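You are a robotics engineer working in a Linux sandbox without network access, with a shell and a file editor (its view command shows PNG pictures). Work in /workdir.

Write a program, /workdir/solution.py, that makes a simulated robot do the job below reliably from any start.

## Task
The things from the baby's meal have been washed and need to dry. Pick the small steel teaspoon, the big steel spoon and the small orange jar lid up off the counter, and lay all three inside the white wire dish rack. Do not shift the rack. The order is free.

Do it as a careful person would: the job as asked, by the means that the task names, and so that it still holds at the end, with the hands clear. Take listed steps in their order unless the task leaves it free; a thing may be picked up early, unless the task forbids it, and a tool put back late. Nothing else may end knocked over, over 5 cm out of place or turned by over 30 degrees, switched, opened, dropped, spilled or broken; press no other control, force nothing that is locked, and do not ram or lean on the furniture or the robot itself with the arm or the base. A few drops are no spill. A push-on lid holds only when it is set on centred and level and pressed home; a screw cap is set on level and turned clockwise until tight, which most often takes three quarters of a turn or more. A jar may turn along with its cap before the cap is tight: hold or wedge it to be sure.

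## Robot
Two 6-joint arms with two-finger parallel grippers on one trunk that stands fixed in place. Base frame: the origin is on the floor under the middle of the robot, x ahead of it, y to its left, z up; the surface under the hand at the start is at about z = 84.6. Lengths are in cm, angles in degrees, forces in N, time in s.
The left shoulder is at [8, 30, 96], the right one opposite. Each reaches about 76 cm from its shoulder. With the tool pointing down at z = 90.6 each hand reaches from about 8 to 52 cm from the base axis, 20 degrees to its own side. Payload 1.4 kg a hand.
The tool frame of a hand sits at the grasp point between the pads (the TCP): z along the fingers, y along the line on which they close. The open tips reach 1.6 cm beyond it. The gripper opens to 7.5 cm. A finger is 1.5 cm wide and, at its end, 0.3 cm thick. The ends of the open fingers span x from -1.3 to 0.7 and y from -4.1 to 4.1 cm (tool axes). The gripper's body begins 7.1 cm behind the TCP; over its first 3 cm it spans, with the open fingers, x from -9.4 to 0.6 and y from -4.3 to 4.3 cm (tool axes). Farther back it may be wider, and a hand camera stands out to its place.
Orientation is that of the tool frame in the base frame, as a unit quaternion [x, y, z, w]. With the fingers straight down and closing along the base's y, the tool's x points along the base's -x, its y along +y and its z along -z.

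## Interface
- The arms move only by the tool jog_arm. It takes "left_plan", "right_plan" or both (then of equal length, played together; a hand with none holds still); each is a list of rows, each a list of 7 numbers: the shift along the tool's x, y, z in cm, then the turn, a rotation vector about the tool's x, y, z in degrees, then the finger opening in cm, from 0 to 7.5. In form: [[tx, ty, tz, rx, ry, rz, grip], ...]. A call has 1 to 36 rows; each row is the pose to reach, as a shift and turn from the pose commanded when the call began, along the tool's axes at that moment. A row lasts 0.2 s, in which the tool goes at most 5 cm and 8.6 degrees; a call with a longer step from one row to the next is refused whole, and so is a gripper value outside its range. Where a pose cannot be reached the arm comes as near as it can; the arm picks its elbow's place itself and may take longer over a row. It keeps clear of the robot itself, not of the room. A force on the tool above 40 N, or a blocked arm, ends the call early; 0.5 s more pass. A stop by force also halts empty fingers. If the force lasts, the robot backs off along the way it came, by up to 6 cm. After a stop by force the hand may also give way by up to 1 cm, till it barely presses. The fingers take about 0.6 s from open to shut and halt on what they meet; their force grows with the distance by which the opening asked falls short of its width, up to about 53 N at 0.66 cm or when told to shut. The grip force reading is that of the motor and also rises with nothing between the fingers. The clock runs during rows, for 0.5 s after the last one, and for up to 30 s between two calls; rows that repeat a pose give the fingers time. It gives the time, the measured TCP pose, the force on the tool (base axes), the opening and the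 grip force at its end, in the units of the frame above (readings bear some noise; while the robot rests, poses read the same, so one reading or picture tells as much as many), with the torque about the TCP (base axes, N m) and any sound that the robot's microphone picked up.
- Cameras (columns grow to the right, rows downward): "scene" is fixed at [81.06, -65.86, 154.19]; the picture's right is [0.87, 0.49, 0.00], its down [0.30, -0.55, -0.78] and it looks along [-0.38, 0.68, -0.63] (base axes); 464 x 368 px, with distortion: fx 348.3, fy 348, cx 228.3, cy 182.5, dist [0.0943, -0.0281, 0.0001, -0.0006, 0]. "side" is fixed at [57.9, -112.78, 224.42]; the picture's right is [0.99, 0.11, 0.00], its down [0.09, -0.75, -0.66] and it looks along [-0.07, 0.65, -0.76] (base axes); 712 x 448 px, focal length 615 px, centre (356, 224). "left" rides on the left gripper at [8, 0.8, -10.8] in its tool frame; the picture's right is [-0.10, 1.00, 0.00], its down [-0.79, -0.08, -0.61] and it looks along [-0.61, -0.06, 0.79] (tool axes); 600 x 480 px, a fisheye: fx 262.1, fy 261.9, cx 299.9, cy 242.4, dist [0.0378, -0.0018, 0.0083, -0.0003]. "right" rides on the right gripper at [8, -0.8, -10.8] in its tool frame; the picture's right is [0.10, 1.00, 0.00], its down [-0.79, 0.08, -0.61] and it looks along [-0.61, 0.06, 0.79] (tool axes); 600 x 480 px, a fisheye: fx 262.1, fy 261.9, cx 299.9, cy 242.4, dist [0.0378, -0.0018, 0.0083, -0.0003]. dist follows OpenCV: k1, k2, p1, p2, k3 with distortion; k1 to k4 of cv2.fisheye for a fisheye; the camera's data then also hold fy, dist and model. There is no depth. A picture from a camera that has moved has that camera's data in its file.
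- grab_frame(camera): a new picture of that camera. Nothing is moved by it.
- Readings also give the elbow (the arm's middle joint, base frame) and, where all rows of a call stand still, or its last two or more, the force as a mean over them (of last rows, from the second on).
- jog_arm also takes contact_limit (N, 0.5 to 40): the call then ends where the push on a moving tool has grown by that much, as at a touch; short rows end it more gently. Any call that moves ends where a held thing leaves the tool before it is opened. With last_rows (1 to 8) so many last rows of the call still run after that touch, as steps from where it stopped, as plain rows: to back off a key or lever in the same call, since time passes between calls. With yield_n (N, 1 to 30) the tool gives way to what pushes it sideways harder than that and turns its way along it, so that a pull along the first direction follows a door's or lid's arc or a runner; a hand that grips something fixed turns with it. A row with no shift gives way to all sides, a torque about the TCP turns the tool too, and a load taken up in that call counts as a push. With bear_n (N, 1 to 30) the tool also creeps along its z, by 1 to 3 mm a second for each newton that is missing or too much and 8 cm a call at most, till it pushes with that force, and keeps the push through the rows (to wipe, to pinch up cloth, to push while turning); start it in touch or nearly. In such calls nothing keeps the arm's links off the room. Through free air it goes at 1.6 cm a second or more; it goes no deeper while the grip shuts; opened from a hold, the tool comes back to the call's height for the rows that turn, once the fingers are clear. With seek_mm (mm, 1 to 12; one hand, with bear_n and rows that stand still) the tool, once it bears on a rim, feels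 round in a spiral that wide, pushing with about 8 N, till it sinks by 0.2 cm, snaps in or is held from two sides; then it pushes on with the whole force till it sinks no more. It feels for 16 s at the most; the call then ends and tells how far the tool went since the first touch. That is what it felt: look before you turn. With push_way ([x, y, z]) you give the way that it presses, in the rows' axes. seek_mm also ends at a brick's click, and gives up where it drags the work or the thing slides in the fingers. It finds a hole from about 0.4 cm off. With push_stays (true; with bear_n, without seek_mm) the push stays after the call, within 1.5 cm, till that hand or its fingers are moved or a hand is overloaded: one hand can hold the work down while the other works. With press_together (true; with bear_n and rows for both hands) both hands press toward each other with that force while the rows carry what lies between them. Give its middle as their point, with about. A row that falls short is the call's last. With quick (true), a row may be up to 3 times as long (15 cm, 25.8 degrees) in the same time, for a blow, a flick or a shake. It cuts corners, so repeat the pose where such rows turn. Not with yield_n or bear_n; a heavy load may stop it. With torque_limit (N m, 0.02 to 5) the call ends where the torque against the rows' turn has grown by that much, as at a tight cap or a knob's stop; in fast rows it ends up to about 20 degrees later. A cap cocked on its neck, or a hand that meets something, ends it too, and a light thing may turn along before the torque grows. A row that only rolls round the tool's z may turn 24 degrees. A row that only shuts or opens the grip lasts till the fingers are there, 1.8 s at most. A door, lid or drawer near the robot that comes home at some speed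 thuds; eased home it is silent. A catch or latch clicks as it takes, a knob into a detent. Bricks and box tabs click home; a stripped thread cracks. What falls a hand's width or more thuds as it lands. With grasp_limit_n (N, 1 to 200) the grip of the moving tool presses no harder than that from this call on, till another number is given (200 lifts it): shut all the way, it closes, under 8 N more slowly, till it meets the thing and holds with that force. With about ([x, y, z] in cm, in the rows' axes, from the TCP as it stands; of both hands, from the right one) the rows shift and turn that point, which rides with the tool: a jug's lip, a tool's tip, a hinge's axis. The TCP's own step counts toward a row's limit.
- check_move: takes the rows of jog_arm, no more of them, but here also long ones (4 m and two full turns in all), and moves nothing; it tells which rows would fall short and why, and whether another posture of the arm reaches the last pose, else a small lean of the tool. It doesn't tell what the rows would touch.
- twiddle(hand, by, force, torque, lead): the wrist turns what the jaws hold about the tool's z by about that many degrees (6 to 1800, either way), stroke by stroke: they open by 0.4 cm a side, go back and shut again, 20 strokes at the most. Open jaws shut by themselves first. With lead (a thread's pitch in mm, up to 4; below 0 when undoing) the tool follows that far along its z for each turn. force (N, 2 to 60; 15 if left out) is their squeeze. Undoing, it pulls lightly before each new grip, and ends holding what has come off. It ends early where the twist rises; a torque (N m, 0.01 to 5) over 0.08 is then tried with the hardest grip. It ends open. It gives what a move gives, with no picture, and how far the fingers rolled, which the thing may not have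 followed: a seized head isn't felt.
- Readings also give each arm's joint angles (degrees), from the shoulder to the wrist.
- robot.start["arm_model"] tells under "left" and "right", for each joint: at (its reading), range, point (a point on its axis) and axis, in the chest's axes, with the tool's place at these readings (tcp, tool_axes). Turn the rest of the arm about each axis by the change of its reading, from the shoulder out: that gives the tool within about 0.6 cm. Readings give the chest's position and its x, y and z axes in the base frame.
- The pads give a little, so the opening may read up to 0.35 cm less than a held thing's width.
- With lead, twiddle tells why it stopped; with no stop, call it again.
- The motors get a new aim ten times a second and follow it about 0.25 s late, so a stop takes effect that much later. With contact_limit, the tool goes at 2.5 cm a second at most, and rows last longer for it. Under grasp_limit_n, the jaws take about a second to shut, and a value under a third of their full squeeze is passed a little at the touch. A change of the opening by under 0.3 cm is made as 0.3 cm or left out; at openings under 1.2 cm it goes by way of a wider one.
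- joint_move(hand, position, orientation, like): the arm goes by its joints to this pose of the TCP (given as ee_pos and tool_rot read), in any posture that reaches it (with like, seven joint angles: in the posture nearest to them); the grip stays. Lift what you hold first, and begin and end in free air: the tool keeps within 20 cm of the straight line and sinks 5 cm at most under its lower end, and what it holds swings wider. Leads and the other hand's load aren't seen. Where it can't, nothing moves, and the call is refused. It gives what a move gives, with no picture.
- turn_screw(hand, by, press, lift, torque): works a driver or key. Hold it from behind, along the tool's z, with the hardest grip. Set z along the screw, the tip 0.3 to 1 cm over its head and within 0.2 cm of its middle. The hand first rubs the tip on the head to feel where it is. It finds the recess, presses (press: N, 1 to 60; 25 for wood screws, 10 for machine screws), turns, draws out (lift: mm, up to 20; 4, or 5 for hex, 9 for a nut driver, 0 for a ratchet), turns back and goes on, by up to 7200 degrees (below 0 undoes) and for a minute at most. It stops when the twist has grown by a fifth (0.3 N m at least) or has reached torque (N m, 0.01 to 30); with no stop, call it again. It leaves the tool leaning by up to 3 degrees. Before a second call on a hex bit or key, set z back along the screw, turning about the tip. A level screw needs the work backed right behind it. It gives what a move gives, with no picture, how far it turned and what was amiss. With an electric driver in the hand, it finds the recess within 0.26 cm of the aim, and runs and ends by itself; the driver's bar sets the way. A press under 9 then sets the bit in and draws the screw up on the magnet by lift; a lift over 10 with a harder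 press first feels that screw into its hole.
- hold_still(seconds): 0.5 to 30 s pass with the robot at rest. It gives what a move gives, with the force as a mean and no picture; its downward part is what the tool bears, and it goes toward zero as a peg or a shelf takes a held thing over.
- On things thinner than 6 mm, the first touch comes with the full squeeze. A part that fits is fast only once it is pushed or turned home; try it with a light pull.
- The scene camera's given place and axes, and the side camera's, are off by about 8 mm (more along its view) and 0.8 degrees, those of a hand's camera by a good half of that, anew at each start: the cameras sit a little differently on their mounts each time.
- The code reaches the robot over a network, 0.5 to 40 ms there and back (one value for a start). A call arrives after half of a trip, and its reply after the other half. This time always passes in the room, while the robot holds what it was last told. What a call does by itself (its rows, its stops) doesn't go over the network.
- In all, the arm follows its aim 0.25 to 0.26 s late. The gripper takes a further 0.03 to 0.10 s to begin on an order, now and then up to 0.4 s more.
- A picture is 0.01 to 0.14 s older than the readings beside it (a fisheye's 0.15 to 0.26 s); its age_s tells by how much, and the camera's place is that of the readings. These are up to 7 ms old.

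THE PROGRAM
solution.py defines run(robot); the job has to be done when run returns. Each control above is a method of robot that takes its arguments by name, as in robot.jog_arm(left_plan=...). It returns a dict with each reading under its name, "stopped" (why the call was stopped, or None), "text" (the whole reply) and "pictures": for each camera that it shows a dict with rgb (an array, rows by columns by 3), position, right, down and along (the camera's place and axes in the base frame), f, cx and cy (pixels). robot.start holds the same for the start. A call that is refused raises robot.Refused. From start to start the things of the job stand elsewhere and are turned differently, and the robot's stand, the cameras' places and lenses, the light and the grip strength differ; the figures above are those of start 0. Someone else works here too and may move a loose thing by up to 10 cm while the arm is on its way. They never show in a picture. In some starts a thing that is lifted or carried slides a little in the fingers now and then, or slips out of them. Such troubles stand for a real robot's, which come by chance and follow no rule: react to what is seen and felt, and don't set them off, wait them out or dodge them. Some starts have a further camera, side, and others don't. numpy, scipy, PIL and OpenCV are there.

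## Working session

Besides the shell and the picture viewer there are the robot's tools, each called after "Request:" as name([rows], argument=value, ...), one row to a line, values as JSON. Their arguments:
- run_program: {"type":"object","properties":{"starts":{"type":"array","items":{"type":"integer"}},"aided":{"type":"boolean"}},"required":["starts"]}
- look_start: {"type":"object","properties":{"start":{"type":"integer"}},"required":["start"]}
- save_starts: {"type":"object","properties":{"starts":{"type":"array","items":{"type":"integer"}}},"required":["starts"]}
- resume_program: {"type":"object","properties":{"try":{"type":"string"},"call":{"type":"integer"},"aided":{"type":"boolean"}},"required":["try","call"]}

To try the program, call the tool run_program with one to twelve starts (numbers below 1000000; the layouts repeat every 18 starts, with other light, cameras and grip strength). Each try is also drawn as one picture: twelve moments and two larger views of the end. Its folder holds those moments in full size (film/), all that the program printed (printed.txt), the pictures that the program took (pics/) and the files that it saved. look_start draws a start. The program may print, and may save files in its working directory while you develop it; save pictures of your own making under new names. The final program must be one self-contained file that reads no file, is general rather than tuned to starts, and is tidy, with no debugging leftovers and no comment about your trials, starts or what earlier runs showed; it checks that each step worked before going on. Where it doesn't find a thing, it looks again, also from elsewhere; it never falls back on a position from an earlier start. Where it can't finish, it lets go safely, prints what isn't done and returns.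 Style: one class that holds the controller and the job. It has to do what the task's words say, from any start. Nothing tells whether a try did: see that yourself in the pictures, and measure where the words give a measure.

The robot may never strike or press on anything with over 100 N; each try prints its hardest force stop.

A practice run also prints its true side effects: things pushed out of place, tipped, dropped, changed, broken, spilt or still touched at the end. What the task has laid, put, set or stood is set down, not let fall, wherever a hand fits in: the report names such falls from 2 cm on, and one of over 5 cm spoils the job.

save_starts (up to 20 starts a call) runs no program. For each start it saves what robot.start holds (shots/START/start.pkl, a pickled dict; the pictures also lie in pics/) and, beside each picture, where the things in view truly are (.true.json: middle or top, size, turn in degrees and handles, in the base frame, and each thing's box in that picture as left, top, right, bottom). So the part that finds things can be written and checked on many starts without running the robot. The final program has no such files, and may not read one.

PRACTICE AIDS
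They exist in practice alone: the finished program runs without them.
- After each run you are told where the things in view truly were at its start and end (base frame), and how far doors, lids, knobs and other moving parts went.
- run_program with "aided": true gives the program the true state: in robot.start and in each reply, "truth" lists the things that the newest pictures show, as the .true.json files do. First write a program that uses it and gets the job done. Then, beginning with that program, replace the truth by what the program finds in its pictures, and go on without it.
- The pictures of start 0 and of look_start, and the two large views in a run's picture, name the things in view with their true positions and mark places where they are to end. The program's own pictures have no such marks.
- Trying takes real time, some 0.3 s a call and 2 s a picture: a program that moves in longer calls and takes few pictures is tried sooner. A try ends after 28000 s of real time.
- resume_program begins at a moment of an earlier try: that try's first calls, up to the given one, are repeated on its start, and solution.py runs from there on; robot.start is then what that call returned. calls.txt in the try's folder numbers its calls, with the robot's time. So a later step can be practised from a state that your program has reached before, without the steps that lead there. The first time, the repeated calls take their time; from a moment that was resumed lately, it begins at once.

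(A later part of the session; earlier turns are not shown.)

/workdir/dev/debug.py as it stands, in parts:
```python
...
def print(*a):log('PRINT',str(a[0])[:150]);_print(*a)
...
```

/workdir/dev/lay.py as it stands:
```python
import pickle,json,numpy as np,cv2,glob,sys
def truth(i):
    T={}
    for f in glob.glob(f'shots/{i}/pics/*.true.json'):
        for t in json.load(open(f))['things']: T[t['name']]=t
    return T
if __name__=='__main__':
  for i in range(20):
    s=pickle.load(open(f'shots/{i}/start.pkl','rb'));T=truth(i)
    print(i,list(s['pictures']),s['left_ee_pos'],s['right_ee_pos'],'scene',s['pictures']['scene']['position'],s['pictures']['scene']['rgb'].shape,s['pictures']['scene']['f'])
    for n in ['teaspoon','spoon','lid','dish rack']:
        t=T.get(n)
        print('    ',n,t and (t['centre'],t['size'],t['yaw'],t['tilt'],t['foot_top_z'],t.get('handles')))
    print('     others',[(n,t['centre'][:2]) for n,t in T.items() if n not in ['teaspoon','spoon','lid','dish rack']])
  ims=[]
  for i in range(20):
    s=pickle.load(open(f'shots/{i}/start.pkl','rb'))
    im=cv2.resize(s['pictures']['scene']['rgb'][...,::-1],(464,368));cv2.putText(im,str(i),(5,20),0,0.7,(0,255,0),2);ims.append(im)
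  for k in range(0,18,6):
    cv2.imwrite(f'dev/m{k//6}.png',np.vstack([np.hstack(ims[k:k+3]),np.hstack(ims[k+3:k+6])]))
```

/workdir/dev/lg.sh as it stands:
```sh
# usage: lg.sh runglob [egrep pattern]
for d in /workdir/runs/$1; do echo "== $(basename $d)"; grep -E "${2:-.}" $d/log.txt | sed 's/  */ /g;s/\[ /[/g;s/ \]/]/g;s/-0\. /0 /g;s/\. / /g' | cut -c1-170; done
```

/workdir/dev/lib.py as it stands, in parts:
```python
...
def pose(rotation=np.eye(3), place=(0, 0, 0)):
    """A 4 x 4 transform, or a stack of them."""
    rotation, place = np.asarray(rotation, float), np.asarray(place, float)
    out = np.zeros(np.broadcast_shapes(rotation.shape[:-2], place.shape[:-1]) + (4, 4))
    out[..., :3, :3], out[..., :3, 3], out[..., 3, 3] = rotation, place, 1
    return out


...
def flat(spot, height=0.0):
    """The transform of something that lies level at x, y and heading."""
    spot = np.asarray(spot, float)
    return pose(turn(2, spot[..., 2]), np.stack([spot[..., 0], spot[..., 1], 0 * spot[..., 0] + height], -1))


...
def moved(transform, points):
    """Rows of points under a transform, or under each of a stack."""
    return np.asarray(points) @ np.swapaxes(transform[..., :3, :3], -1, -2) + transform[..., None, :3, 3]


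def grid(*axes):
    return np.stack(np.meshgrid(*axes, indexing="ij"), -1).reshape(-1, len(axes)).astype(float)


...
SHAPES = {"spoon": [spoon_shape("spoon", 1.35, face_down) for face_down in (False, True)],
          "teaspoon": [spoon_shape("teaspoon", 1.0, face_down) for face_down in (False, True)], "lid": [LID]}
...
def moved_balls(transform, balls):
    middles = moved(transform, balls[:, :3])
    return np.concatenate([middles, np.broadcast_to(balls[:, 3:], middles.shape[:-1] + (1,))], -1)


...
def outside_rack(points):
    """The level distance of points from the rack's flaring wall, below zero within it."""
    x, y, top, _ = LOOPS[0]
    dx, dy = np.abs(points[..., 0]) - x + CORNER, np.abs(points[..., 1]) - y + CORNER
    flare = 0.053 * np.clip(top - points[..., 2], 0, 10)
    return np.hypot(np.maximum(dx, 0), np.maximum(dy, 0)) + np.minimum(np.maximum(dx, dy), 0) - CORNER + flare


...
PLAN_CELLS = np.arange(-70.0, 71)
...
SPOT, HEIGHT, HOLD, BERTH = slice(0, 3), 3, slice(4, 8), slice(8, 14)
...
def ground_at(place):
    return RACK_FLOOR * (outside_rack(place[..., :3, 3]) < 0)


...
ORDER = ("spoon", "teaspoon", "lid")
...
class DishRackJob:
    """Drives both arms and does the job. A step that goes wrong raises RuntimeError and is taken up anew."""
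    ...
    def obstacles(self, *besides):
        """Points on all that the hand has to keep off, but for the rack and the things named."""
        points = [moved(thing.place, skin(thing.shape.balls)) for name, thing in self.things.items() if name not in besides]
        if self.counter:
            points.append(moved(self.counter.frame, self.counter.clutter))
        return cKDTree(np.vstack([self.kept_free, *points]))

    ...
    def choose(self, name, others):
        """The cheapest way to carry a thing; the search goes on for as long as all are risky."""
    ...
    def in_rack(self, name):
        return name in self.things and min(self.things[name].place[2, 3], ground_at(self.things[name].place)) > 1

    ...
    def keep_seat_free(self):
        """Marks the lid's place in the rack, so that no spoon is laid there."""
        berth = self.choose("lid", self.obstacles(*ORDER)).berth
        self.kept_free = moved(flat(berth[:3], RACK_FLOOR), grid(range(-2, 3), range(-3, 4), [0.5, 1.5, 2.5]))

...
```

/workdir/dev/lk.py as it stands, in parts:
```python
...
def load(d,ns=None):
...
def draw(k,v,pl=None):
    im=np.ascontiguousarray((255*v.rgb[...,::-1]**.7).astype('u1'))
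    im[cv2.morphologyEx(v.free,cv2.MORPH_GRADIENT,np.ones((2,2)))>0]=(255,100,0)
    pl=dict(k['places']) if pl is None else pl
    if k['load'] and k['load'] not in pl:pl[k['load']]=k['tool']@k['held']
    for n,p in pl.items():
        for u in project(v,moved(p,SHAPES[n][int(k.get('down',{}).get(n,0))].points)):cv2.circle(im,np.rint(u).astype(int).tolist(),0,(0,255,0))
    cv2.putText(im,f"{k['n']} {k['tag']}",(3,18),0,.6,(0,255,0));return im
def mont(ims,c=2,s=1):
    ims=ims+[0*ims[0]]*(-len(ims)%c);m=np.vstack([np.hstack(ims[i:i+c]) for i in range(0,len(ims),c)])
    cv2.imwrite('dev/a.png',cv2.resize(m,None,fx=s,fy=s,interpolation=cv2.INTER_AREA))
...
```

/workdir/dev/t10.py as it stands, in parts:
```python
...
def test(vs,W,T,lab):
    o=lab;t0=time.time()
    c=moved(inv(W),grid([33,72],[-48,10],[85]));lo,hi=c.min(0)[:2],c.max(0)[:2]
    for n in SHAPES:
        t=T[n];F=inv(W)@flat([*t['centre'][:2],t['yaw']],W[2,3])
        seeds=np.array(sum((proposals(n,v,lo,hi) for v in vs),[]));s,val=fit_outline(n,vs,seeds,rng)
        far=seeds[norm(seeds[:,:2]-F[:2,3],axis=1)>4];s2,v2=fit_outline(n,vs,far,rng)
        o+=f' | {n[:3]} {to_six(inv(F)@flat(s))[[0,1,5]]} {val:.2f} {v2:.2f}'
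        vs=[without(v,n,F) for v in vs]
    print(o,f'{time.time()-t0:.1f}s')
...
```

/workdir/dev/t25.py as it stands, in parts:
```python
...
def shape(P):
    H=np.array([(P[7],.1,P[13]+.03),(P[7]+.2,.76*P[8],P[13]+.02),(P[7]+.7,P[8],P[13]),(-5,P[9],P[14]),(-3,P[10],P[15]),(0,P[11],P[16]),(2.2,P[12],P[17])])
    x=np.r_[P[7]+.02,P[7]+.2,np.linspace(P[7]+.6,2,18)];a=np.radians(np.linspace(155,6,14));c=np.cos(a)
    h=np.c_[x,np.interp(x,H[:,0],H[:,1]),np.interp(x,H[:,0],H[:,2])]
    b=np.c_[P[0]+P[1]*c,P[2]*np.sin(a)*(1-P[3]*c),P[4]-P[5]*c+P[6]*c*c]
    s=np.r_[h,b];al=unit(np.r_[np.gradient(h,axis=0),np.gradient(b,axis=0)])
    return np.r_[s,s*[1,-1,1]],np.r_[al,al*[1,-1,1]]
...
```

Request:
run_program(starts=[121,122,123,124,125,126,139,140,141,143])

```text
start 121: the program ran to its end; ended at 265 s after 93 calls; force stops 0; side effects: none; picture: runs/024_start121/film.png
truly, at the start (base frame, cm): teaspoon middle [46.4, -10.9, 85.3], turned -176.0 degrees; dish rack middle [54.2, 14.9, 90.9], turned -89.0 degrees; spoon middle [47.8, -28.9, 85.5], turned 70.0 degrees; lid middle [59.4, -6.5, 85.2], turned -89.0 degrees; onion end middle [57.3, 52.5, 86.4], turned -19.0 degrees; chopping board middle [62.9, 55.3, 85.2], turned -87.0 degrees; lemon peel middle [65.6, 52.7, 86.4], turned -64.0 degrees; baby bottle middle [72.8, -20.9, 89.2], turned -114.0 degrees; jar lid middle [70.7, -12.1, 85.3], turned -89.0 degrees; electric kettle middle [75.3, -43.9, 94.3], turned -130.0 degrees; kettle switch middle [70.2, -50.1, 103.5], turned to 0.0 degrees (shut 0.0, open 12.0); baby bottle hood middle [80.0, -25.2, 88.0], turned -69.0 degrees; teal teat ring middle [80.0, -25.2, 87.3], turned -69.0 degrees; kettle lid middle [77.0, -41.9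, 103.1], turned to -0.0 degrees (shut 0.0, open 80.0); milk powder jar middle [73.8, -2.9, 89.3], turned -89.0 degrees; measuring scoop middle [75.9, -3.2, 88.7], turned -180.0 degrees
truly, at the end (base frame, cm): teaspoon middle [51.1, 7.0, 87.7], turned 109.0 degrees; dish rack middle [54.2, 14.9, 90.9], turned -89.0 degrees; spoon middle [45.4, 10.7, 87.9], turned -70.0 degrees; lid middle [48.4, 20.2, 87.6], turned -100.0 degrees; onion end middle [57.3, 52.5, 86.4], turned -19.0 degrees; kettle switch middle [70.2, -50.1, 103.5], turned to 0.0 degrees (shut 0.0, open 12.0); chopping board middle [62.9, 55.3, 85.2], turned -87.0 degrees; lemon peel middle [65.6, 52.7, 86.4], turned -64.0 degrees; kettle lid middle [77.0, -41.9, 103.1], turned to -0.0 degrees (shut 0.0, open 80.0)
truly, parts that move: kettle switch turns from 0 (shut) to 12 (open) degrees: 0 at the start, 0 to 0 on the way, 0 at the end; kettle lid turns from 0 (shut) to 80 (open) degrees: -0 at the start, -0 to -0 on the way, -0 at the end; right middle cupboard door turns from 0 (shut) to 92 (open) degrees: 14.6 at the start, 14.6 to 14.6 on the way, 14.6 at the end

start 122: the program ran to its end; ended at 436 s after 147 calls; force stops 0; side effects: none; picture: runs/024_start122/film.png
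truly, at the start (base frame, cm): teaspoon middle [43.5, -3.2, 86.4], turned -90.0 degrees; dish rack middle [49.8, 17.3, 92.0], turned -90.0 degrees; spoon middle [45.3, -22.9, 86.6], turned -62.0 degrees; lid middle [54.5, -4.2, 86.3], turned -90.0 degrees; baby bottle middle [67.4, -19.0, 90.3], turned -115.0 degrees; electric kettle middle [69.2, -42.1, 95.4], turned -131.0 degrees; jar lid middle [65.6, -10.2, 86.4], turned -90.0 degrees; kettle switch middle [64.0, -48.1, 104.5], turned to 0.0 degrees (shut 0.0, open 12.0); onion end middle [54.0, 54.8, 87.5], turned -20.0 degrees; baby bottle hood middle [74.5, -23.5, 89.1], turned -70.0 degrees; teal teat ring middle [74.5, -23.5, 88.4], turned -70.0 degrees; kettle lid middle [71.1, -40.1, 104.2], turned to -0.0 degrees (shut 0.0, open 80.0); chopping board middle [59.6, 57.4, 86.3], turned -89.0 degrees; milk powder jar middle [69.0, -1.1, 90.4], turned -90.0 degrees; measuring scoop middle [71.1, -1.4, 89.8], turned 179.0 degrees; lemon peel middle [62.3, 54.7, 87.5], turned -65.0 degrees
truly, at the end (base frame, cm): teaspoon middle [46.5, 11.0, 88.8], turned 109.0 degrees; dish rack middle [49.8, 17.3, 92.0], turned -90.0 degrees; spoon middle [41.2, 12.9, 89.0], turned -61.0 degrees; lid middle [43.1, 22.5, 88.7], turned -101.0 degrees; kettle switch middle [64.0, -48.1, 104.5], turned to 0.0 degrees (shut 0.0, open 12.0); onion end middle [54.0, 54.8, 87.5], turned -20.0 degrees; kettle lid middle [71.1, -40.1, 104.2], turned to -0.0 degrees (shut 0.0, open 80.0); chopping board middle [59.6, 57.4, 86.3], turned -89.0 degrees; lemon peel middle [62.3, 54.7, 87.5], turned -65.0 degrees; electric kettle middle [69.2, -42.1, 95.4], turned -131.0 degrees
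truly, parts that move: kettle switch turns from 0 (shut) to 12 (open) degrees: 0 at the start, 0 to 0 on the way, 0 at the end; kettle lid turns from 0 (shut) to 80 (open) degrees: -0 at the start, -0 to -0 on the way, -0 at the end; right middle cupboard door turns from 0 (shut) to 92 (open) degrees: 0 at the start, 0 to 0 on the way, 0 at the end
the teaspoon does not show where it was
the teaspoon does not show where it was

start 123: the program ran to its end; ended at 339 s after 113 calls; force stops 0; side effects: none; picture: runs/024_start123/film.png
truly, at the start (base frame, cm): teaspoon middle [48.0, -5.0, 85.8], turned 10.0 degrees; dish rack middle [54.3, 19.0, 91.4], turned -84.0 degrees; spoon middle [55.1, -20.1, 86.0], turned 126.0 degrees; lid middle [61.1, -2.0, 85.8], turned -84.0 degrees; onion end middle [54.6, 56.7, 87.0], turned -14.0 degrees; baby bottle middle [75.6, -15.3, 89.8], turned -109.0 degrees; jar lid middle [72.8, -6.7, 85.8], turned -84.0 degrees; electric kettle middle [79.7, -38.1, 94.8], turned -125.0 degrees; kettle switch middle [75.1, -44.6, 104.0], turned to 0.0 degrees (shut 0.0, open 12.0); chopping board middle [59.9, 59.9, 85.8], turned -83.0 degrees; plastic cup middle [61.1, -34.6, 52.0], turned -84.0 degrees; lemon peel middle [62.9, 57.5, 87.0], turned -59.0 degrees; baby bottle hood middle [83.0, -19.1, 88.5], turned -64.0 degrees; kettle lid middle [81.3, -35.9, 103.6], turned to -0.0 degrees (shut 0.0, open 80.0); teal teat ring middle [83.0, -19.1, 87.9], turned -64.0 degrees
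truly, at the end (base frame, cm): teaspoon middle [47.5, 9.2, 88.3], turned -88.0 degrees; dish rack middle [54.3, 19.0, 91.4], turned -84.0 degrees; spoon middle [52.1, 17.5, 88.4], turned -89.0 degrees; lid middle [47.5, 20.7, 88.2], turned -89.0 degrees; onion end middle [54.6, 56.7, 87.0], turned -14.0 degrees; chopping board middle [59.9, 59.9, 85.8], turned -83.0 degrees; lemon peel middle [62.9, 57.5, 87.0], turned -59.0 degrees; kettle switch middle [75.1, -44.6, 104.0], turned to 0.0 degrees (shut 0.0, open 12.0)
truly, parts that move: kettle switch turns from 0 (shut) to 12 (open) degrees: 0 at the start, 0 to 0 on the way, 0 at the end; kettle lid turns from 0 (shut) to 80 (open) degrees: -0 at the start, -0 to -0 on the way, -0 at the end; right middle cupboard door turns from 0 (shut) to 92 (open) degrees: 15.3 at the start, 15.3 to 15.3 on the way, 15.3 at the end
the teaspoon does not show where it was

start 124: the program ran to its end; ended at 281 s after 96 calls; force stops 0; side effects: none; picture: runs/024_start124/film.png
truly, at the start (base frame, cm): teaspoon middle [47.4, -12.1, 85.6], turned 151.0 degrees; dish rack middle [57.7, 13.8, 91.2], turned -95.0 degrees; spoon middle [50.8, -30.4, 85.8], turned -88.0 degrees; lid middle [60.7, -8.0, 85.5], turned -95.0 degrees; baby bottle middle [72.6, -23.7, 89.5], turned -120.0 degrees; jar lid middle [71.4, -14.7, 85.6], turned -95.0 degrees; electric kettle middle [72.6, -46.9, 94.5], turned -136.0 degrees; kettle switch middle [66.9, -52.5, 103.7], turned to 0.0 degrees (shut 0.0, open 12.0); baby bottle hood middle [79.2, -28.7, 88.3], turned -75.0 degrees; teal teat ring middle [79.2, -28.7, 87.6], turned -75.0 degrees; onion end middle [64.7, 50.9, 86.7], turned -25.0 degrees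; kettle lid middle [74.6, -45.0, 103.4], turned to -0.0 degrees (shut 0.0, open 80.0); milk powder jar middle [75.4, -5.9, 89.6], turned -95.0 degrees; measuring scoop middle [77.5, -6.4, 89.0], turned 174.0 degrees
truly, at the end (base frame, cm): teaspoon middle [49.0, 5.6, 88.0], turned 76.0 degrees; dish rack middle [57.7, 13.8, 91.2], turned -95.0 degrees; spoon middle [55.0, 13.2, 88.2], turned -100.0 degrees; lid middle [50.6, 16.4, 87.9], turned -93.0 degrees; kettle switch middle [66.9, -52.5, 103.7], turned to 0.0 degrees (shut 0.0, open 12.0); onion end middle [64.7, 50.9, 86.7], turned -25.0 degrees; kettle lid middle [74.6, -45.0, 103.4], turned to -0.0 degrees (shut 0.0, open 80.0); electric kettle middle [72.6, -46.9, 94.5], turned -136.0 degrees
truly, parts that move: kettle switch turns from 0 (shut) to 12 (open) degrees: 0 at the start, 0 to 0 on the way, 0 at the end; kettle lid turns from 0 (shut) to 80 (open) degrees: -0 at the start, -0 to -0 on the way, -0 at the end; right middle cupboard door turns from 0 (shut) to 92 (open) degrees: 0 at the start, 0 to 0 on the way, 0 at the end
the spoon does not show where it was

start 125: the program ran to its end; ended at 674 s after 208 calls; force stops 0; side effects: none; picture: runs/024_start125/film.png
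truly, at the start (base frame, cm): teaspoon middle [49.8, -7.3, 86.2], turned -93.0 degrees; dish rack middle [63.1, 17.1, 91.8], turned 2.0 degrees; spoon middle [55.5, -20.4, 86.4], turned -178.0 degrees; lid middle [60.7, -8.8, 86.1], turned -93.0 degrees; baby bottle middle [73.0, -24.2, 90.1], turned -118.0 degrees; jar lid middle [71.6, -15.3, 86.2], turned -93.0 degrees; onion end middle [63.1, 50.1, 87.3], turned -23.0 degrees; electric kettle middle [73.7, -47.4, 95.2], turned -134.0 degrees; kettle switch middle [68.1, -53.1, 104.3], turned to 0.0 degrees (shut 0.0, open 12.0); baby bottle hood middle [79.8, -29.0, 88.9], turned -73.0 degrees; teal teat ring middle [79.8, -29.0, 88.2], turned -73.0 degrees; kettle lid middle [75.6, -45.5, 104.0], turned to -0.0 degrees (shut 0.0, open 80.0); milk powder jar middle [75.4, -6.4, 90.2], turned -93.0 degrees; left middle cupboard door middle [41.0, 29.4, 46.2], turned to 13.8 degrees (shut 0.0, open 92.0); measuring scoop middle [77.4, -6.8, 89.6], turned 176.0 degrees; chopping board middle [68.8, 52.5, 86.1], turned -91.0 degrees
truly, at the end (base frame, cm): teaspoon middle [63.2, 14.2, 88.6], turned -170.0 degrees; dish rack middle [63.1, 17.1, 91.8], turned 2.0 degrees; spoon middle [69.1, 10.2, 88.8], turned -6.0 degrees; lid middle [61.1, 9.1, 88.8], turned -41.0 degrees; kettle switch middle [68.1, -53.1, 104.3], turned to 0.0 degrees (shut 0.0, open 12.0); onion end middle [63.1, 50.1, 87.3], turned -23.0 degrees; kettle lid middle [75.6, -45.5, 104.0], turned to -0.0 degrees (shut 0.0, open 80.0)
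truly, parts that move: kettle switch turns from 0 (shut) to 12 (open) degrees: 0 at the start, 0 to 0 on the way, 0 at the end; kettle lid turns from 0 (shut) to 80 (open) degrees: -0 at the start, -0 to -0 on the way, -0 at the end; left middle cupboard door turns from 0 (shut) to 92 (open) degrees: 13.8 at the start, 13.8 to 13.8 on the way, 13.8 at the end; right middle cupboard door turns from 0 (shut) to 92 (open) degrees: 0 at the start, 0 to 0 on the way, 0 at the end; left socket switch turns from -7 (shut) to 7 (open) degrees: -7 at the start, -7 to -7 on the way, -7 at the end; right socket switch turns from -7 (shut) to 7 (open) degrees: -7 at the start, -7 to -7 on the way, -7 at the end; sink light switch turns from -7 (shut) to 7 (open) degrees: -7 at the start, -7 to -7 on the way, -7 at the end
the teaspoon does not show where it was
the teaspoon slipped out of the hand

start 126: the program ran to its end; ended at 421 s after 139 calls; force stops 0; side effects: none; picture: runs/024_start126/film.png
truly, at the start (base frame, cm): teaspoon middle [48.1, -6.1, 86.6], turned -92.0 degrees; dish rack middle [55.2, 14.1, 92.1], turned -92.0 degrees; spoon middle [52.7, -27.4, 86.7], turned -103.0 degrees; lid middle [59.1, -7.6, 86.4], turned -92.0 degrees; baby bottle middle [71.5, -22.8, 90.4], turned -117.0 degrees; jar lid middle [70.0, -13.9, 86.5], turned -92.0 degrees; onion end middle [60.7, 51.4, 87.6], turned -22.0 degrees; electric kettle middle [72.5, -46.0, 95.5], turned -133.0 degrees; kettle switch middle [67.1, -51.8, 104.7], turned to 0.0 degrees (shut 0.0, open 12.0); baby bottle hood middle [78.4, -27.5, 89.2], turned -72.0 degrees; teal teat ring middle [78.4, -27.5, 88.5], turned -72.0 degrees; plastic cup middle [54.6,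 -39.9, 52.6], turned -92.0 degrees; kettle lid middle [74.4, -44.0, 104.3], turned to -0.0 degrees (shut 0.0, open 80.0); milk powder jar middle [73.7, -4.9, 90.5], turned -92.0 degrees; tumbler middle [54.5, -16.4, 52.2], turned -92.0 degrees; measuring scoop middle [75.8, -5.3, 89.9], turned 177.0 degrees
truly, at the end (base frame, cm): teaspoon middle [51.9, 5.1, 89.0], turned 104.0 degrees; dish rack middle [55.2, 14.1, 92.1], turned -92.0 degrees; spoon middle [46.1, 11.6, 89.2], turned -73.0 degrees; lid middle [49.0, 16.4, 88.9], turned -104.0 degrees; kettle switch middle [67.1, -51.8, 104.7], turned to 0.0 degrees (shut 0.0, open 12.0); onion end middle [60.7, 51.4, 87.6], turned -22.0 degrees; kettle lid middle [74.4, -44.0, 104.3], turned to -0.0 degrees (shut 0.0, open 80.0); chopping board middle [66.4, 53.9, 86.4], turned -91.0 degrees; lemon peel middle [69.0, 51.1, 87.6], turned -67.0 degrees
truly, parts that move: kettle switch turns from 0 (shut) to 12 (open) degrees: 0 at the start, 0 to 0 on the way, 0 at the end; kettle lid turns from 0 (shut) to 80 (open) degrees: -0 at the start, -0 to -0 on the way, -0 at the end; left middle cupboard door turns from 0 (shut) to 92 (open) degrees: 13.2 at the start, 13.2 to 13.2 on the way, 13.2 at the end; right middle cupboard door turns from 0 (shut) to 92 (open) degrees: 10.7 at the start, 10.7 to 10.7 on the way, 10.7 at the end
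the teaspoon does not show where it was

start 139: the program ran to its end; ended at 383 s after 126 calls; force stops 0; side effects: none; picture: runs/024_start139/film.png
truly, at the start (base frame, cm): teaspoon middle [46.4, -10.9, 86.6], turned -176.0 degrees; dish rack middle [54.2, 14.9, 92.2], turned -89.0 degrees; spoon middle [47.8, -28.9, 86.8], turned 70.0 degrees; lid middle [59.4, -6.5, 86.5], turned -89.0 degrees; onion end middle [57.3, 52.5, 87.7], turned -19.0 degrees; chopping board middle [62.9, 55.3, 86.5], turned -87.0 degrees; lemon peel middle [65.6, 52.7, 87.7], turned -64.0 degrees; baby bottle middle [72.8, -20.9, 90.5], turned -114.0 degrees; jar lid middle [70.7, -12.1, 86.6], turned -89.0 degrees; electric kettle middle [75.3, -43.9, 95.6], turned -130.0 degrees; kettle switch middle [70.2, -50.1, 104.8], turned to 0.0 degrees (shut 0.0, open 12.0); teal teat ring middle [80.0, -25.2, 88.6], turned -69.0 degrees; baby bottle hood middle [80.0, -25.2, 89.3], turned -69.0 degrees; kettle lid middle [77.0, -41.9, 104.4], turned to -0.0 degrees (shut 0.0, open 80.0); milk powder jar middle [73.8, -2.9, 90.6], turned -89.0 degrees; left middle cupboard door middle [42.3, 29.9, 46.6], turned to 0.0 degrees (shut 0.0, open 92.0)
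truly, at the end (base frame, cm): teaspoon middle [51.1, 6.0, 89.0], turned 103.0 degrees; dish rack middle [54.2, 14.9, 92.2], turned -89.0 degrees; spoon middle [44.5, 11.2, 89.2], turned -73.0 degrees; lid middle [49.0, 17.5, 88.9], turned -104.0 degrees; onion end middle [57.3, 52.5, 87.7], turned -19.0 degrees; kettle switch middle [70.2, -50.1, 104.8], turned to 0.0 degrees (shut 0.0, open 12.0); chopping board middle [62.9, 55.3, 86.5], turned -87.0 degrees; lemon peel middle [65.6, 52.7, 87.7], turned -64.0 degrees; kettle lid middle [77.0, -41.9, 104.4], turned to -0.0 degrees (shut 0.0, open 80.0); electric kettle middle [75.3, -43.9, 95.6], turned -130.0 degrees
truly, parts that move: kettle switch turns from 0 (shut) to 12 (open) degrees: 0 at the start, 0 to 0 on the way, 0 at the end; kettle lid turns from 0 (shut) to 80 (open) degrees: -0 at the start, -0 to -0 on the way, -0 at the end; left middle cupboard door turns from 0 (shut) to 92 (open) degrees: 0 at the start, 0 to 0 on the way, 0 at the end; right middle cupboard door turns from 0 (shut) to 92 (open) degrees: 8.4 at the start, 8.4 to 8.4 on the way, 8.4 at the end
the fingers missed the spoon
the teaspoon slipped out of the hand

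start 140: the program ran to its end; ended at 303 s after 103 calls; force stops 0; side effects: none; picture: runs/024_start140/film.png
truly, at the start (base frame, cm): teaspoon middle [43.5, -3.2, 85.8], turned -90.0 degrees; dish rack middle [49.8, 17.3, 91.4], turned -90.0 degrees; spoon middle [45.3, -22.9, 86.0], turned -62.0 degrees; lid middle [54.5, -4.2, 85.7], turned -90.0 degrees; baby bottle middle [67.4, -19.0, 89.7], turned -115.0 degrees; electric kettle middle [69.2, -42.1, 94.8], turned -131.0 degrees; jar lid middle [65.6, -10.2, 85.8], turned -90.0 degrees; kettle switch middle [64.0, -48.1, 104.0], turned to 0.0 degrees (shut 0.0, open 12.0); baby bottle hood middle [74.5, -23.5, 88.5], turned -70.0 degrees; teal teat ring middle [74.5, -23.5, 87.8], turned -70.0 degrees; onion end middle [54.0, 54.8, 86.9], turned -20.0 degrees; kettle lid middle [71.1, -40.1, 103.6], turned to -0.0 degrees (shut 0.0, open 80.0); milk powder jar middle [69.0, -1.1, 89.8], turned -90.0 degrees; measuring scoop middle [71.1, -1.4, 89.2], turned 179.0 degrees; chopping board middle [59.6, 57.4, 85.7], turned -89.0 degrees; tumbler middle [50.2, -13.2, 51.5], turned -90.0 degrees
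truly, at the end (base frame, cm): teaspoon middle [47.2, 16.1, 88.3], turned -109.0 degrees; dish rack middle [49.8, 17.3, 91.4], turned -90.0 degrees; spoon middle [41.6, 12.5, 88.4], turned -63.0 degrees; lid middle [42.6, 22.5, 88.1], turned -98.0 degrees; kettle switch middle [64.0, -48.1, 104.0], turned to 0.0 degrees (shut 0.0, open 12.0); onion end middle [54.0, 54.8, 86.9], turned -20.0 degrees; kettle lid middle [71.1, -40.1, 103.6], turned to -0.0 degrees (shut 0.0, open 80.0); chopping board middle [59.6, 57.4, 85.7], turned -89.0 degrees; electric kettle middle [69.2, -42.1, 94.8], turned -131.0 degrees; lemon peel middle [62.3, 54.7, 86.9], turned -65.0 degrees; baby bottle middle [67.4, -19.0, 89.7], turned -115.0 degrees
truly, parts that move: kettle switch turns from 0 (shut) to 12 (open) degrees: 0 at the start, 0 to 0 on the way, 0 at the end; kettle lid turns from 0 (shut) to 80 (open) degrees: -0 at the start, -0 to -0 on the way, -0 at the end; right middle cupboard door turns from 0 (shut) to 92 (open) degrees: 17.9 at the start, 17.9 to 17.9 on the way, 17.9 at the end
the teaspoon slipped out of the hand

start 141: the program ran to its end; ended at 301 s after 102 calls; force stops 0; side effects: none; picture: runs/024_start141/film.png
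truly, at the start (base frame, cm): teaspoon middle [48.0, -5.0, 84.8], turned 10.0 degrees; dish rack middle [54.3, 19.0, 90.4], turned -84.0 degrees; spoon middle [55.1, -20.1, 85.0], turned 126.0 degrees; lid middle [61.1, -2.0, 84.7], turned -84.0 degrees; onion end middle [54.6, 56.7, 85.9], turned -14.0 degrees; baby bottle middle [75.6, -15.3, 88.7], turned -109.0 degrees; jar lid middle [72.8, -6.7, 84.8], turned -84.0 degrees; kettle switch middle [75.1, -44.6, 102.9], turned to 0.0 degrees (shut 0.0, open 12.0); electric kettle middle [79.7, -38.1, 93.8], turned -125.0 degrees; chopping board middle [59.9, 59.9, 84.7], turned -83.0 degrees; kettle lid middle [81.3, -35.9, 102.6], turned to -0.0 degrees (shut 0.0, open 80.0); baby bottle hood middle [83.0, -19.1, 87.5], turned -64.0 degrees; lemon peel middle [62.9, 57.5, 85.9], turned -59.0 degrees; teal teat ring middle [83.0, -19.1, 86.8], turned -64.0 degrees
truly, at the end (base frame, cm): teaspoon middle [48.0, 9.3, 87.2], turned -97.0 degrees; dish rack middle [54.3, 19.0, 90.4], turned -84.0 degrees; spoon middle [52.2, 16.3, 87.4], turned -87.0 degrees; lid middle [48.1, 20.9, 87.1], turned -82.0 degrees; onion end middle [54.6, 56.7, 85.9], turned -14.0 degrees; chopping board middle [59.9, 59.9, 84.7], turned -83.0 degrees; lemon peel middle [62.9, 57.5, 85.9], turned -59.0 degrees; kettle switch middle [75.1, -44.6, 102.9], turned to 0.0 degrees (shut 0.0, open 12.0)
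truly, parts that move: kettle switch turns from 0 (shut) to 12 (open) degrees: 0 at the start, 0 to 0 on the way, 0 at the end; kettle lid turns from 0 (shut) to 80 (open) degrees: -0 at the start, -0 to -0 on the way, -0 at the end; right middle cupboard door turns from 0 (shut) to 92 (open) degrees: 13.6 at the start, 13.6 to 13.6 on the way, 13.6 at the end

start 143: the program ran to its end; ended at 358 s after 120 calls; force stops 0; side effects: none; picture: runs/024_start143/film.png
truly, at the start (base frame, cm): teaspoon middle [49.8, -7.3, 85.8], turned -93.0 degrees; dish rack middle [63.1, 17.1, 91.3], turned 2.0 degrees; spoon middle [55.5, -20.4, 86.0], turned -178.0 degrees; lid middle [60.7, -8.8, 85.7], turned -93.0 degrees; baby bottle middle [73.0, -24.2, 89.7], turned -118.0 degrees; jar lid middle [71.6, -15.3, 85.8], turned -93.0 degrees; onion end middle [63.1, 50.1, 86.9], turned -23.0 degrees; electric kettle middle [73.7, -47.4, 94.7], turned -134.0 degrees; kettle switch middle [68.1, -53.1, 103.9], turned to 0.0 degrees (shut 0.0, open 12.0); baby bottle hood middle [79.8, -29.0, 88.5], turned -73.0 degrees; teal teat ring middle [79.8, -29.0, 87.8], turned -73.0 degrees; plastic cup middle [55.8, -41.1, 51.9], turned -93.0 degrees; kettle lid middle [75.6, -45.5, 103.5], turned to -0.0 degrees (shut 0.0, open 80.0); milk powder jar middle [75.4, -6.4, 89.8], turned -93.0 degrees; measuring scoop middle [77.4, -6.8, 89.1], turned 176.0 degrees; chopping board middle [68.8, 52.5, 85.7], turned -91.0 degrees
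truly, at the end (base frame, cm): teaspoon middle [70.2, 9.1, 88.2], turned -2.0 degrees; dish rack middle [63.1, 17.1, 91.3], turned 2.0 degrees; spoon middle [63.0, 14.6, 88.4], turned -171.0 degrees; lid middle [64.5, 9.7, 88.4], turned -69.0 degrees; kettle switch middle [68.1, -53.1, 103.9], turned to 0.0 degrees (shut 0.0, open 12.0); onion end middle [63.1, 50.1, 86.9], turned -23.0 degrees; kettle lid middle [75.6, -45.5, 103.5], turned to -0.0 degrees (shut 0.0, open 80.0)
truly, parts that move: kettle switch turns from 0 (shut) to 12 (open) degrees: 0 at the start, 0 to 0 on the way, 0 at the end; kettle lid turns from 0 (shut) to 80 (open) degrees: -0 at the start, -0 to -0 on the way, -0 at the end; right middle cupboard door turns from 0 (shut) to 92 (open) degrees: 0 at the start, 0 to 0 on the way, 0 at the end; right socket switch turns from -7 (shut) to 7 (open) degrees: -7 at the start, -7 to -7 on the way, -7 at the end; left socket switch turns from -7 (shut) to 7 (open) degrees: -7 at the start, -7 to -7 on the way, -7 at the end
```

```bash
cd /workdir; sh dev/lg.sh '024_start125' 'PLAN|PRINT|search|lower|LAY' | cut -c1-120 | tail -62; sh dev/lg.sh '024_start143' 'PLAN|PRINT' | cut -c1-120;  sh dev/lg.sh '024_start143' 'search' | tail -3
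```

```text
== 024_start125
 13 search spoon 2 [-8.8 -37 0 -179.6] 0.77
 13 search teaspoon 2 [-14 -23.8 0 -94.4] 0.72
 13 search lid 2 [-3.3 -25.8 0 0.] 0.89
 13 PLAN lid 0.92 right [-3.3 -25.8 11.8 0 0 0 32.8 2.1 -13.1 -24.8 338.6 -1.7 -3.2 -0.1]
 13 PLAN spoon 2.30 right [-8.8 -37 -179.6 0 1.3 180 45.7 -6.1 -17 -33.5 270.6 -1.2 1.2 0.1]
 18 search spoon 1 [-8.8 -36.8 0 -178.8] 0.50
 20 lower 1 [0 0 -0.] lead 0.9 F [-3.8, -1.3, 0.9] gap 2.8
 22 LAY spoon
 28 lower 1 [-0.1 0.1 -0.1] lead 0.8 F [-2.7, -0.6, 0.5] gap 3.0
 35 search spoon 2 [-17.4 -33.5 0 -90.5] 0.62
 35 PLAN spoon 1.43 left [-17.4 -33.6 -90.5 0 1.2 0 46.6 6.6 5.6 -6.9 358.6 -6.6 -6.5 -0.2]
 44 search spoon 1 [-17.7 -33.7 0 107.6] 0.21 DOWN
 48 lower 2 [0 0 0.1] lead 1.4 F [-6.9, 5.6, 1.3] gap 2.7
 50 LAY spoon
 56 lower 1 [-0.1 0.1 -0.2] lead 0.8 F [-8.2, 1.7, -0.2] gap 1.3
 64 search spoon 2 [6 -7.1 2.3 -7.4] 0.77
 64 PLAN teaspoon 1.78 right [-14 -23.8 -94.4 0 0.2 180 32.6 -0.2 -10.3 -32.3 131 -0.1 3.1 -0.1]
 70 search teaspoon 1 [-14 -24.1 0 -94.2] 0.30
 73 lower 1 [-0.2 0 0.1] lead 1.3 F [-5.9, -2.1, 1.0] gap 3.0
 75 LAY teaspoon
 81 lower 1 [0 -0.1 0.1] lead 1.4 F [-5.3, -2.3, 0.8] gap 3.0
 89 search teaspoon 2 [-10.1 -31.5 0 131.4] 0.75
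 89 PLAN teaspoon 1.55 left [-10.1 -31.5 131.5 0 1 180 43.1 3.5 -1.7 -3.9 199.7 -8.9 3.2 -0.5]
 98 search teaspoon 1 [-9.7 -33.2 0 129.8] 0.36
 98 PRINT the teaspoon does not show where it was
104 search teaspoon 2 [-10.1 -31.5 0 131.1] 0.56
104 PLAN teaspoon 1.52 left [-10.1 -31.5 130.9 0 1 180 45.6 4.4 -0.2 -2.7 185.6 -6.9 -9.6 -0.4]
113 search teaspoon 1 [-10.2 -32.6 0 130.7] 0.43
117 lower 1 [-0.1 0 0.1] lead 1.1 F [-6.4, 6.5, 0.4] gap 2.7
119 PRINT the teaspoon slipped out of the hand
125 search teaspoon 2 [-8.8 -33 0 128.4] 0.62
125 PLAN teaspoon 1.55 left [-8.8 -33 128.4 0 1.1 180 47 7.5 -0.1 -2.7 185.7 -4.2 -6.8 0.3]
134 search teaspoon 1 [-8.7 -33.5 0 127.8] 0.45
135 lower 1 [0 -0.1 0.] lead 0.4 F [-4.4, 3.4, 0.7] gap 2.4
137 LAY teaspoon
143 lower 1 [0.1 -0.3 -0.2] lead 0.4 F [-0.4, -0.2, 2.7] gap 0.9
151 search spoon 2 [5.9 -7.1 2.3 -7.8] 0.77
151 search teaspoon 2 [0.1 -2.8 2.3 -172.1] 0.78
151 PLAN lid 1.67 right [-3.3 -25.8 12.1 0 0 0 40 -3.2 -11.1 -27.2 39 -3.8 -1.6 0.]
157 search lid 1 [-3.3 -25.8 0 0.] 0.88
159 lower 1 [0 0 0.] lead 0.8 F [-7.1, -3.0, 1.5] gap 3.0
161 LAY lid
168 lower 1 [0 0.1 -0.1] lead 0.3 F [-1.2, -1.3, 2.1] gap 2.9
175 search lid 2 [-10.8 -27.5 0 0.] 0.79
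175 PLAN lid 1.47 left [-10.8 -27.5 328 0 0 0 42.2 -3.9 -2 -7.8 345.2 6.1 1.6 1.1]
184 search lid 1 [-11.7 -27.9 0 0.] 0.82
189 lower 2 [0.1 -0.1 0.1] lead 1.4 F [-6.2, 6.0, 0.4] gap 3.0
191 LAY lid
199 lower 2 [-0.3 0.3 -0.5] lead 1.1 F [-3.3, 1.1, 1.4] gap 0.6
207 search spoon 2 [5.8 -7.1 2.3 -7.3] 0.68
207 search teaspoon 2 [0.1 -2.8 2.3 -172.3] 0.75
207 search lid 2 [-2.1 -7.9 2.3 0.] 0.79
== 024_start143
 13 PLAN lid 0.94 right [-3.3 -25.8 354.6 0 0 0 40.7 -0.6 -9.2 -27.5 360 1.3 0 -0.1]
 13 PLAN spoon 1.73 right [-8.9 -37.1 -179.8 0 0 180 45.9 13 -0.8 -2.7 185.3 8.3 -17.2 -0.1]
 40 PLAN teaspoon 1.61 right [-14 -23.8 -95 0 1 180 23.7 1.5 -14.8 -33.7 279.5 0.8 1.9 -0.4]
 66 PLAN teaspoon 1.35 left [-14.5 -33.9 -85.8 0 -0.1 0 47.3 0.5 7 -8.4 356.8 -2.9 -4.4 0.6]
 94 PLAN lid 1.37 left [-3.3 -25.8 339.4 0 0 0 47.6 -3.6 1 -7.4 1.6 3.2 -0.8 1.2]
119 search spoon 2 [0 -2.5 2.3 -172.3] 0.63
119 search teaspoon 2 [6.1 -8 2.3 161.7] 0.33
119 search lid 2 [1.5 -7.4 2.3 0.] 0.75
```

```bash
cd /workdir && cat dev/last.py dev/lk2.py | head -60
```

```text
"""last.py runglob: the last survey views"""
import sys;sys.path.insert(0,'dev')
from lk import *
ims=[]
for d in sorted(glob.glob('runs/'+sys.argv[1])):
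    ns=[k['n'] for k in pickle.load(open(d+'/looks.pkl','rb'))][-int(sys.argv[2]):]
    for k,v in load(d,ns):
        k['tag']=d[5:];ims.append(draw(k,v,{}))
mont(ims,min(len(ims),2 if len(ims)<5 else 3),1 if len(ims)<5 else .7)
"""lk2.py run:n ... crops round the fingers, with true outline (red)"""
import sys;sys.path.insert(0,'dev')
from lk import *
ims=[]
for a in sys.argv[1:]:
    d,n=a.split(':')
    for k,v in load(glob.glob('runs/'+d)[0],[int(n)]):
        ims.append(draw(k,v)[0:330,90:510]);cv2.putText(ims[-1],a,(200,18),0,.6,(0,255,255))
mont(ims,3)
```

```bash
cd /workdir && python3 dev/last.py '024_start1[24][35]' 2 >/dev/null 2>&1; ls -d runs/024_start1[24][35]; python3 - <<'E'
import sys;sys.path.insert(0,'dev')
from lk import *
ims=[]
for d in ['runs/024_start125','runs/024_start143']:
    ns=[k['n'] for k in pickle.load(open(d+'/looks.pkl','rb'))][-2:]
    for k,v in load(d,ns):
        k['tag']=d[5:];k['places']={};ims.append(draw(k,v,{}))
mont(ims,2,1)
E
```

```text
runs/024_start123
runs/024_start125
runs/024_start143
```

View /workdir/dev/a.png

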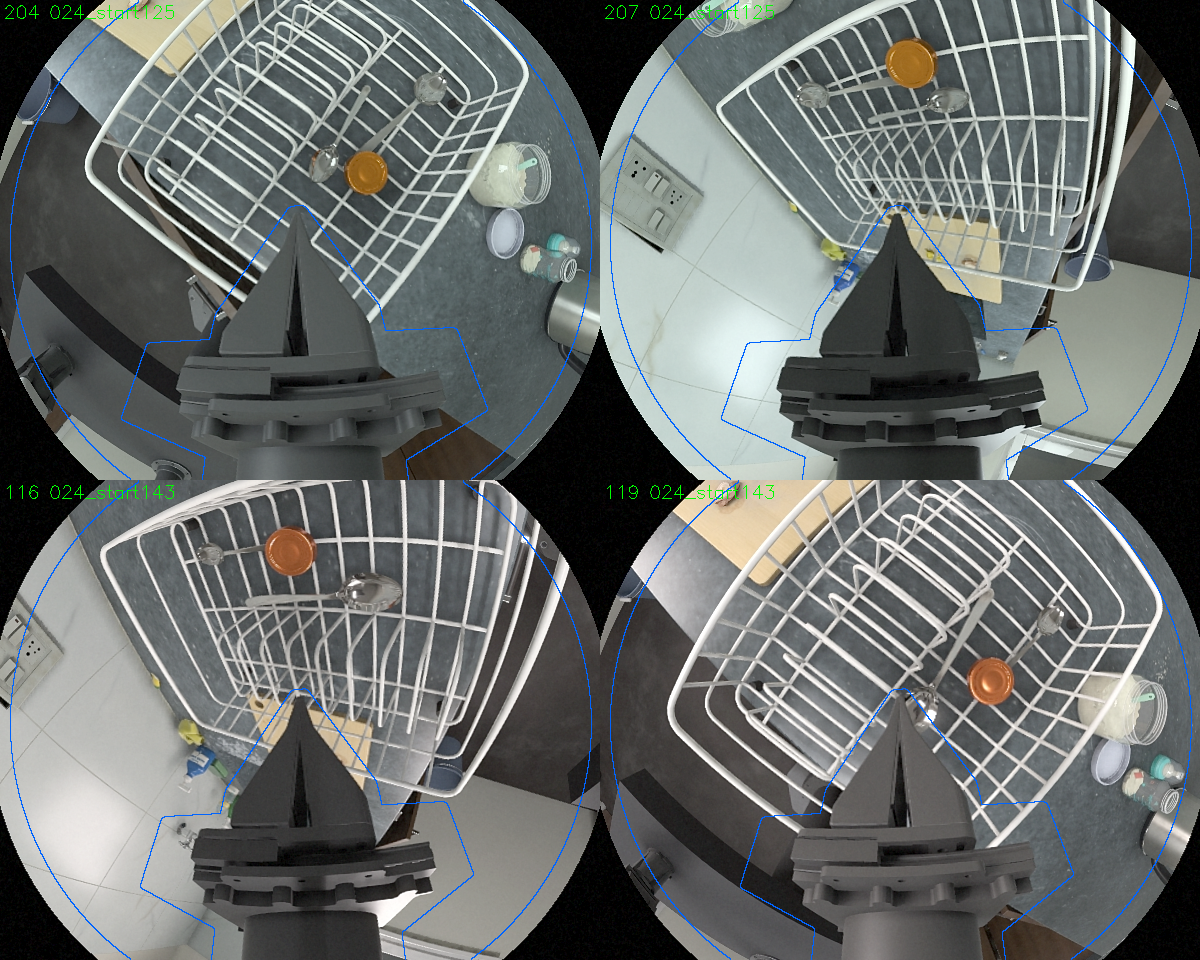

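```bash
cd /workdir && cat dev/p2.py; nproc
```

```text
import sys;sys.path.insert(0,'dev')
from lib import *
from lay import truth
import pickle,time
np.set_printoptions(precision=1,suppress=True,linewidth=200,formatter={'float':lambda x:'%.0f'%x if abs(x)>15 else '%.1f'%x})
rng=np.random.default_rng(0)
for i in map(int,sys.argv[1:]):
    T=truth(i);t=T['dish rack'];W=flat([*t['centre'][:2],t['yaw']],t['foot_top_z'][0])
    arms={h:SimpleNamespace(root=inv(W)@pose(place=[6,y,96]),offset=np.zeros(6),width=0,load=None) for h,y in(('L',30),('R',-30))}
    spots={n:np.r_[moved(inv(W),[T[n]['centre']])[0,:2],T[n]['yaw']-t['yaw']] for n in SHAPES};places={n:flat(s) for n,s in spots.items()}
    lo,hi=((21,-11),(45,8)) if i!=17 else ((-16,-45),(2,-17))
    pts=grid(range(lo[0],hi[0]),range(lo[1],hi[1]))
    extra=np.array([[999.,0,0]])
    for n in ['lid0',*SHAPES]:
        t0=time.time();pre=n=='lid0';n=n.rstrip('0')
        others=cKDTree(np.vstack([moved(p,SHAPES[m].balls[:,:3]) for m,p in places.items() if m!=n and not pre]+[extra if n!='lid' else [[999,0,0]]]))
        def cc(s):
            b=moved(flat(s),SHAPES[n].balls[:,:3]);return risk(np.minimum(b[...,:2]-lo,hi-b[...,:2]).min((1,2))+1.5)
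        res=[(*plan_direct(a,n,spots[n],rack_goal(n),others,rng),h) for h,a in arms.items() if norm(spots[n][:2]-a.root[:2,3])<REACH]
        p,c,h=min(res,key=lambda r:r[1]);o=f'{i} {n[:3]} {h} {c:.2f} {p[2:]}'
        if c>.45:
            p1,p2,c2=plan_relay(arms['R'],arms['L'],n,spots[n],SimpleNamespace(points=pts,cost=cc),others,rng)
            if c2+.15<c:p=p2;o=f'{i} {n[:3]} ({c:.1f}) RELAY {c2:.2f} {p1[[2,5]]} {p2}'
        if pre:extra=moved(flat(p[7:10],2.3),SHAPES['lid'].balls[:,:3]*[1.6,1.6,1]);continue
        places[n]=flat(p[7:10],2.3);print(o,f'{time.time()-t0:.1f}s')
2
```

```bash
cd /workdir && cat > dev/p3.py <<'E'
"""plan-only simulation: p3.py layout:seed ..."""
import sys;sys.path.insert(0,'dev')
import lib
from lib import *
from lay import truth
import time
np.set_printoptions(precision=1,suppress=True,linewidth=200,formatter={'float':lambda x:'%.0f'%x if abs(x)>15 else '%.1f'%x})
def sim(i,seed):
    rng=np.random.default_rng(seed)
    T=truth(i);t=T['dish rack'];W=flat([*t['centre'][:2],t['yaw']],t['foot_top_z'][0])
    j=DishRackJob.__new__(DishRackJob);j.rng=rng
    j.arms={h:SimpleNamespace(name=h,root=inv(W)@pose(place=np.array([6,y,96])+rng.normal(0,.6,3)),offset=rng.normal(0,1.5,6),width=0,load=None) for h,y in(('R',-30),('L',30))}
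    j.things={n:SimpleNamespace(shape=SHAPES[n][0],place=flat(np.r_[moved(inv(W),[T[n]['centre']])[0,:2],T[n]['yaw']-t['yaw']])) for n in ORDER}
    lo,hi=((17,-12),(52,10)) if i!=17 else ((-19,-50),(4,-12))
    cells=grid(PLAN_CELLS,PLAN_CELLS,[0]).reshape(len(PLAN_CELLS),-1,3).swapaxes(0,1)
    top=((cells[...,:2]>lo)&(cells[...,:2]<hi)).all(-1)&(outside_rack(cells)>0)
    room=cv2.distanceTransform(top.astype(np.uint8),cv2.DIST_L2,5)
    j.counter=SimpleNamespace(frame=np.eye(4),points=cells[room>4],room=room,clutter=np.zeros((0,3)))
    j.picks=dict.fromkeys(ORDER,0);j.kept_free=np.zeros((0,3));j.keep_seat_free()
    o=f'{i}:{seed} seat {j.kept_free.mean(0)[:2]}'
    for n in ORDER:
        if n=='lid':j.kept_free=np.zeros((0,3))
        o+=f' | {n[:3]}'
        for k in range(4):
            c=j.choose(n,j.obstacles(n));j.picks[n]+=1;b=c.plan[BERTH]
            j.things[n].place=flat(b[:3],ground_at(flat(b[:3])));o+=f' {c.arm.name}{c.cost:.1f}'
            if j.in_rack(n):break
        o+=f' {b[[0,1,2,5]]}'
    m={n:moved_balls(t.place,t.shape.balls) for n,t in j.things.items()}
    g=lambda a,b:(norm(m[a][:,None,:2]-m[b][:,:2],axis=2)-m[a][:,None,3]-m[b][:,3]).min()
    print(o,'gaps',np.array([g('spoon','teaspoon'),g('lid','spoon'),g('lid','teaspoon')]),flush=True)
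if __name__=='__main__':
    for a in sys.argv[1:]:sim(*map(int,a.split(':')))
E
export OMP_NUM_THREADS=1 OPENBLAS_NUM_THREADS=1; time (python3 dev/p3.py 17:0 17:1 17:2 4:0 4:1 & python3 dev/p3.py 17:3 17:4 17:5 4:2 4:3; wait)
```

```text
17:3 seat [1.0 -7.7] | spo R1.3 L1.2 [5.9 -3.2 359 0.1] | tea R1.4 L1.1 [7.1 -7.7 -4.3 0.6] | lid L1.2 [1.0 -7.7 360 1.0] gaps [1.4 1.7 -0.5]
17:0 seat [1.0 -7.5] | spo R1.6 [-1.7 -2.8 185 -0.4] | tea R1.8 L1.5 [6.9 -9.2 -1.1 0.7] | lid R1.4 L1.3 [1.0 -8.0 362 0.8] gaps [5.6 2.6 -0.7]
17:1 seat [4.0 -7.2] | spo R1.1 [-0.5 -3.2 187 -0.3] | tea R1.1 L0.9 [0.2 -11.0 170 -0.2] | lid L1.0 [4.0 -7.3 360 0.4] gaps [3.4 1.8 1.5]
17:4 seat [4.0 -7.1] | spo R1.4 L1.1 [-0.4 -3.2 188 -0.2] | tea R1.2 L0.9 [0.1 -10.6 165 -0.4] | lid L0.9 [4.0 -7.3 1.3 0.5] gaps [2.4 1.8 1.4]
17:2 seat [1.0 -7.3] | spo R1.9 [0.4 -2.7 186 -0.0] | tea R1.9 L1.6 [8.9 -7.5 183 0.4] | lid R1.2 L1.0 [-2.0 -8.0 344 0.3] gaps [3.6 1.8 1.5]
17:5 seat [1.0 -7.1] | spo R1.8 L1.5 [5.6 -7.8 359 0.3] | tea R1.8 L1.5 [6.1 -4.5 1.1 0.4] | lid L1.6 [1.0 -7.3 361 1.3] gaps [0.5 -0.6 -0.0]
4:0 seat [-2.0 -6.7] | spo R1.2 L1.1 [3.9 -5.3 -1.5 -0.1] | tea R1.7 [0.1 -2.4 355 0.2] | lid R1.9 [-2.0 -5.5 167 1.0] gaps [0.8 -0.8 0.4]
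4:2 seat [1.0 -6.1] | spo R1.4 L1.2 [-7.8 -8.6 170 -0.6] | tea R2.4 [0.3 -7.4 -8.9 0.6] | lid R1.1 L0.7 [14.0 -7.7 351 -0.2] gaps [1.8 10.2 4.3]
4:1 seat [-2.0 -6.8] | spo R1.1 L1.0 [7.2 -3.0 -4.2 -0.2] | tea R1.7 [0.7 -4.2 338 0.1] | lid R1.5 [-5.0 -6.4 168 0.5] gaps [0.2 2.3 1.4]
4:3 seat [1.0 -6.6] | spo R1.2 L1.0 [7.4 -2.9 354 0.1] | tea R2.1 [-5.1 -5.4 353 0.4] | lid R2.1 [-2.0 -6.3 178 1.4] gaps [1.9 1.4 -1.1]
real	2m48.690s
user	5m20.435s
sys	0m7.102s
```

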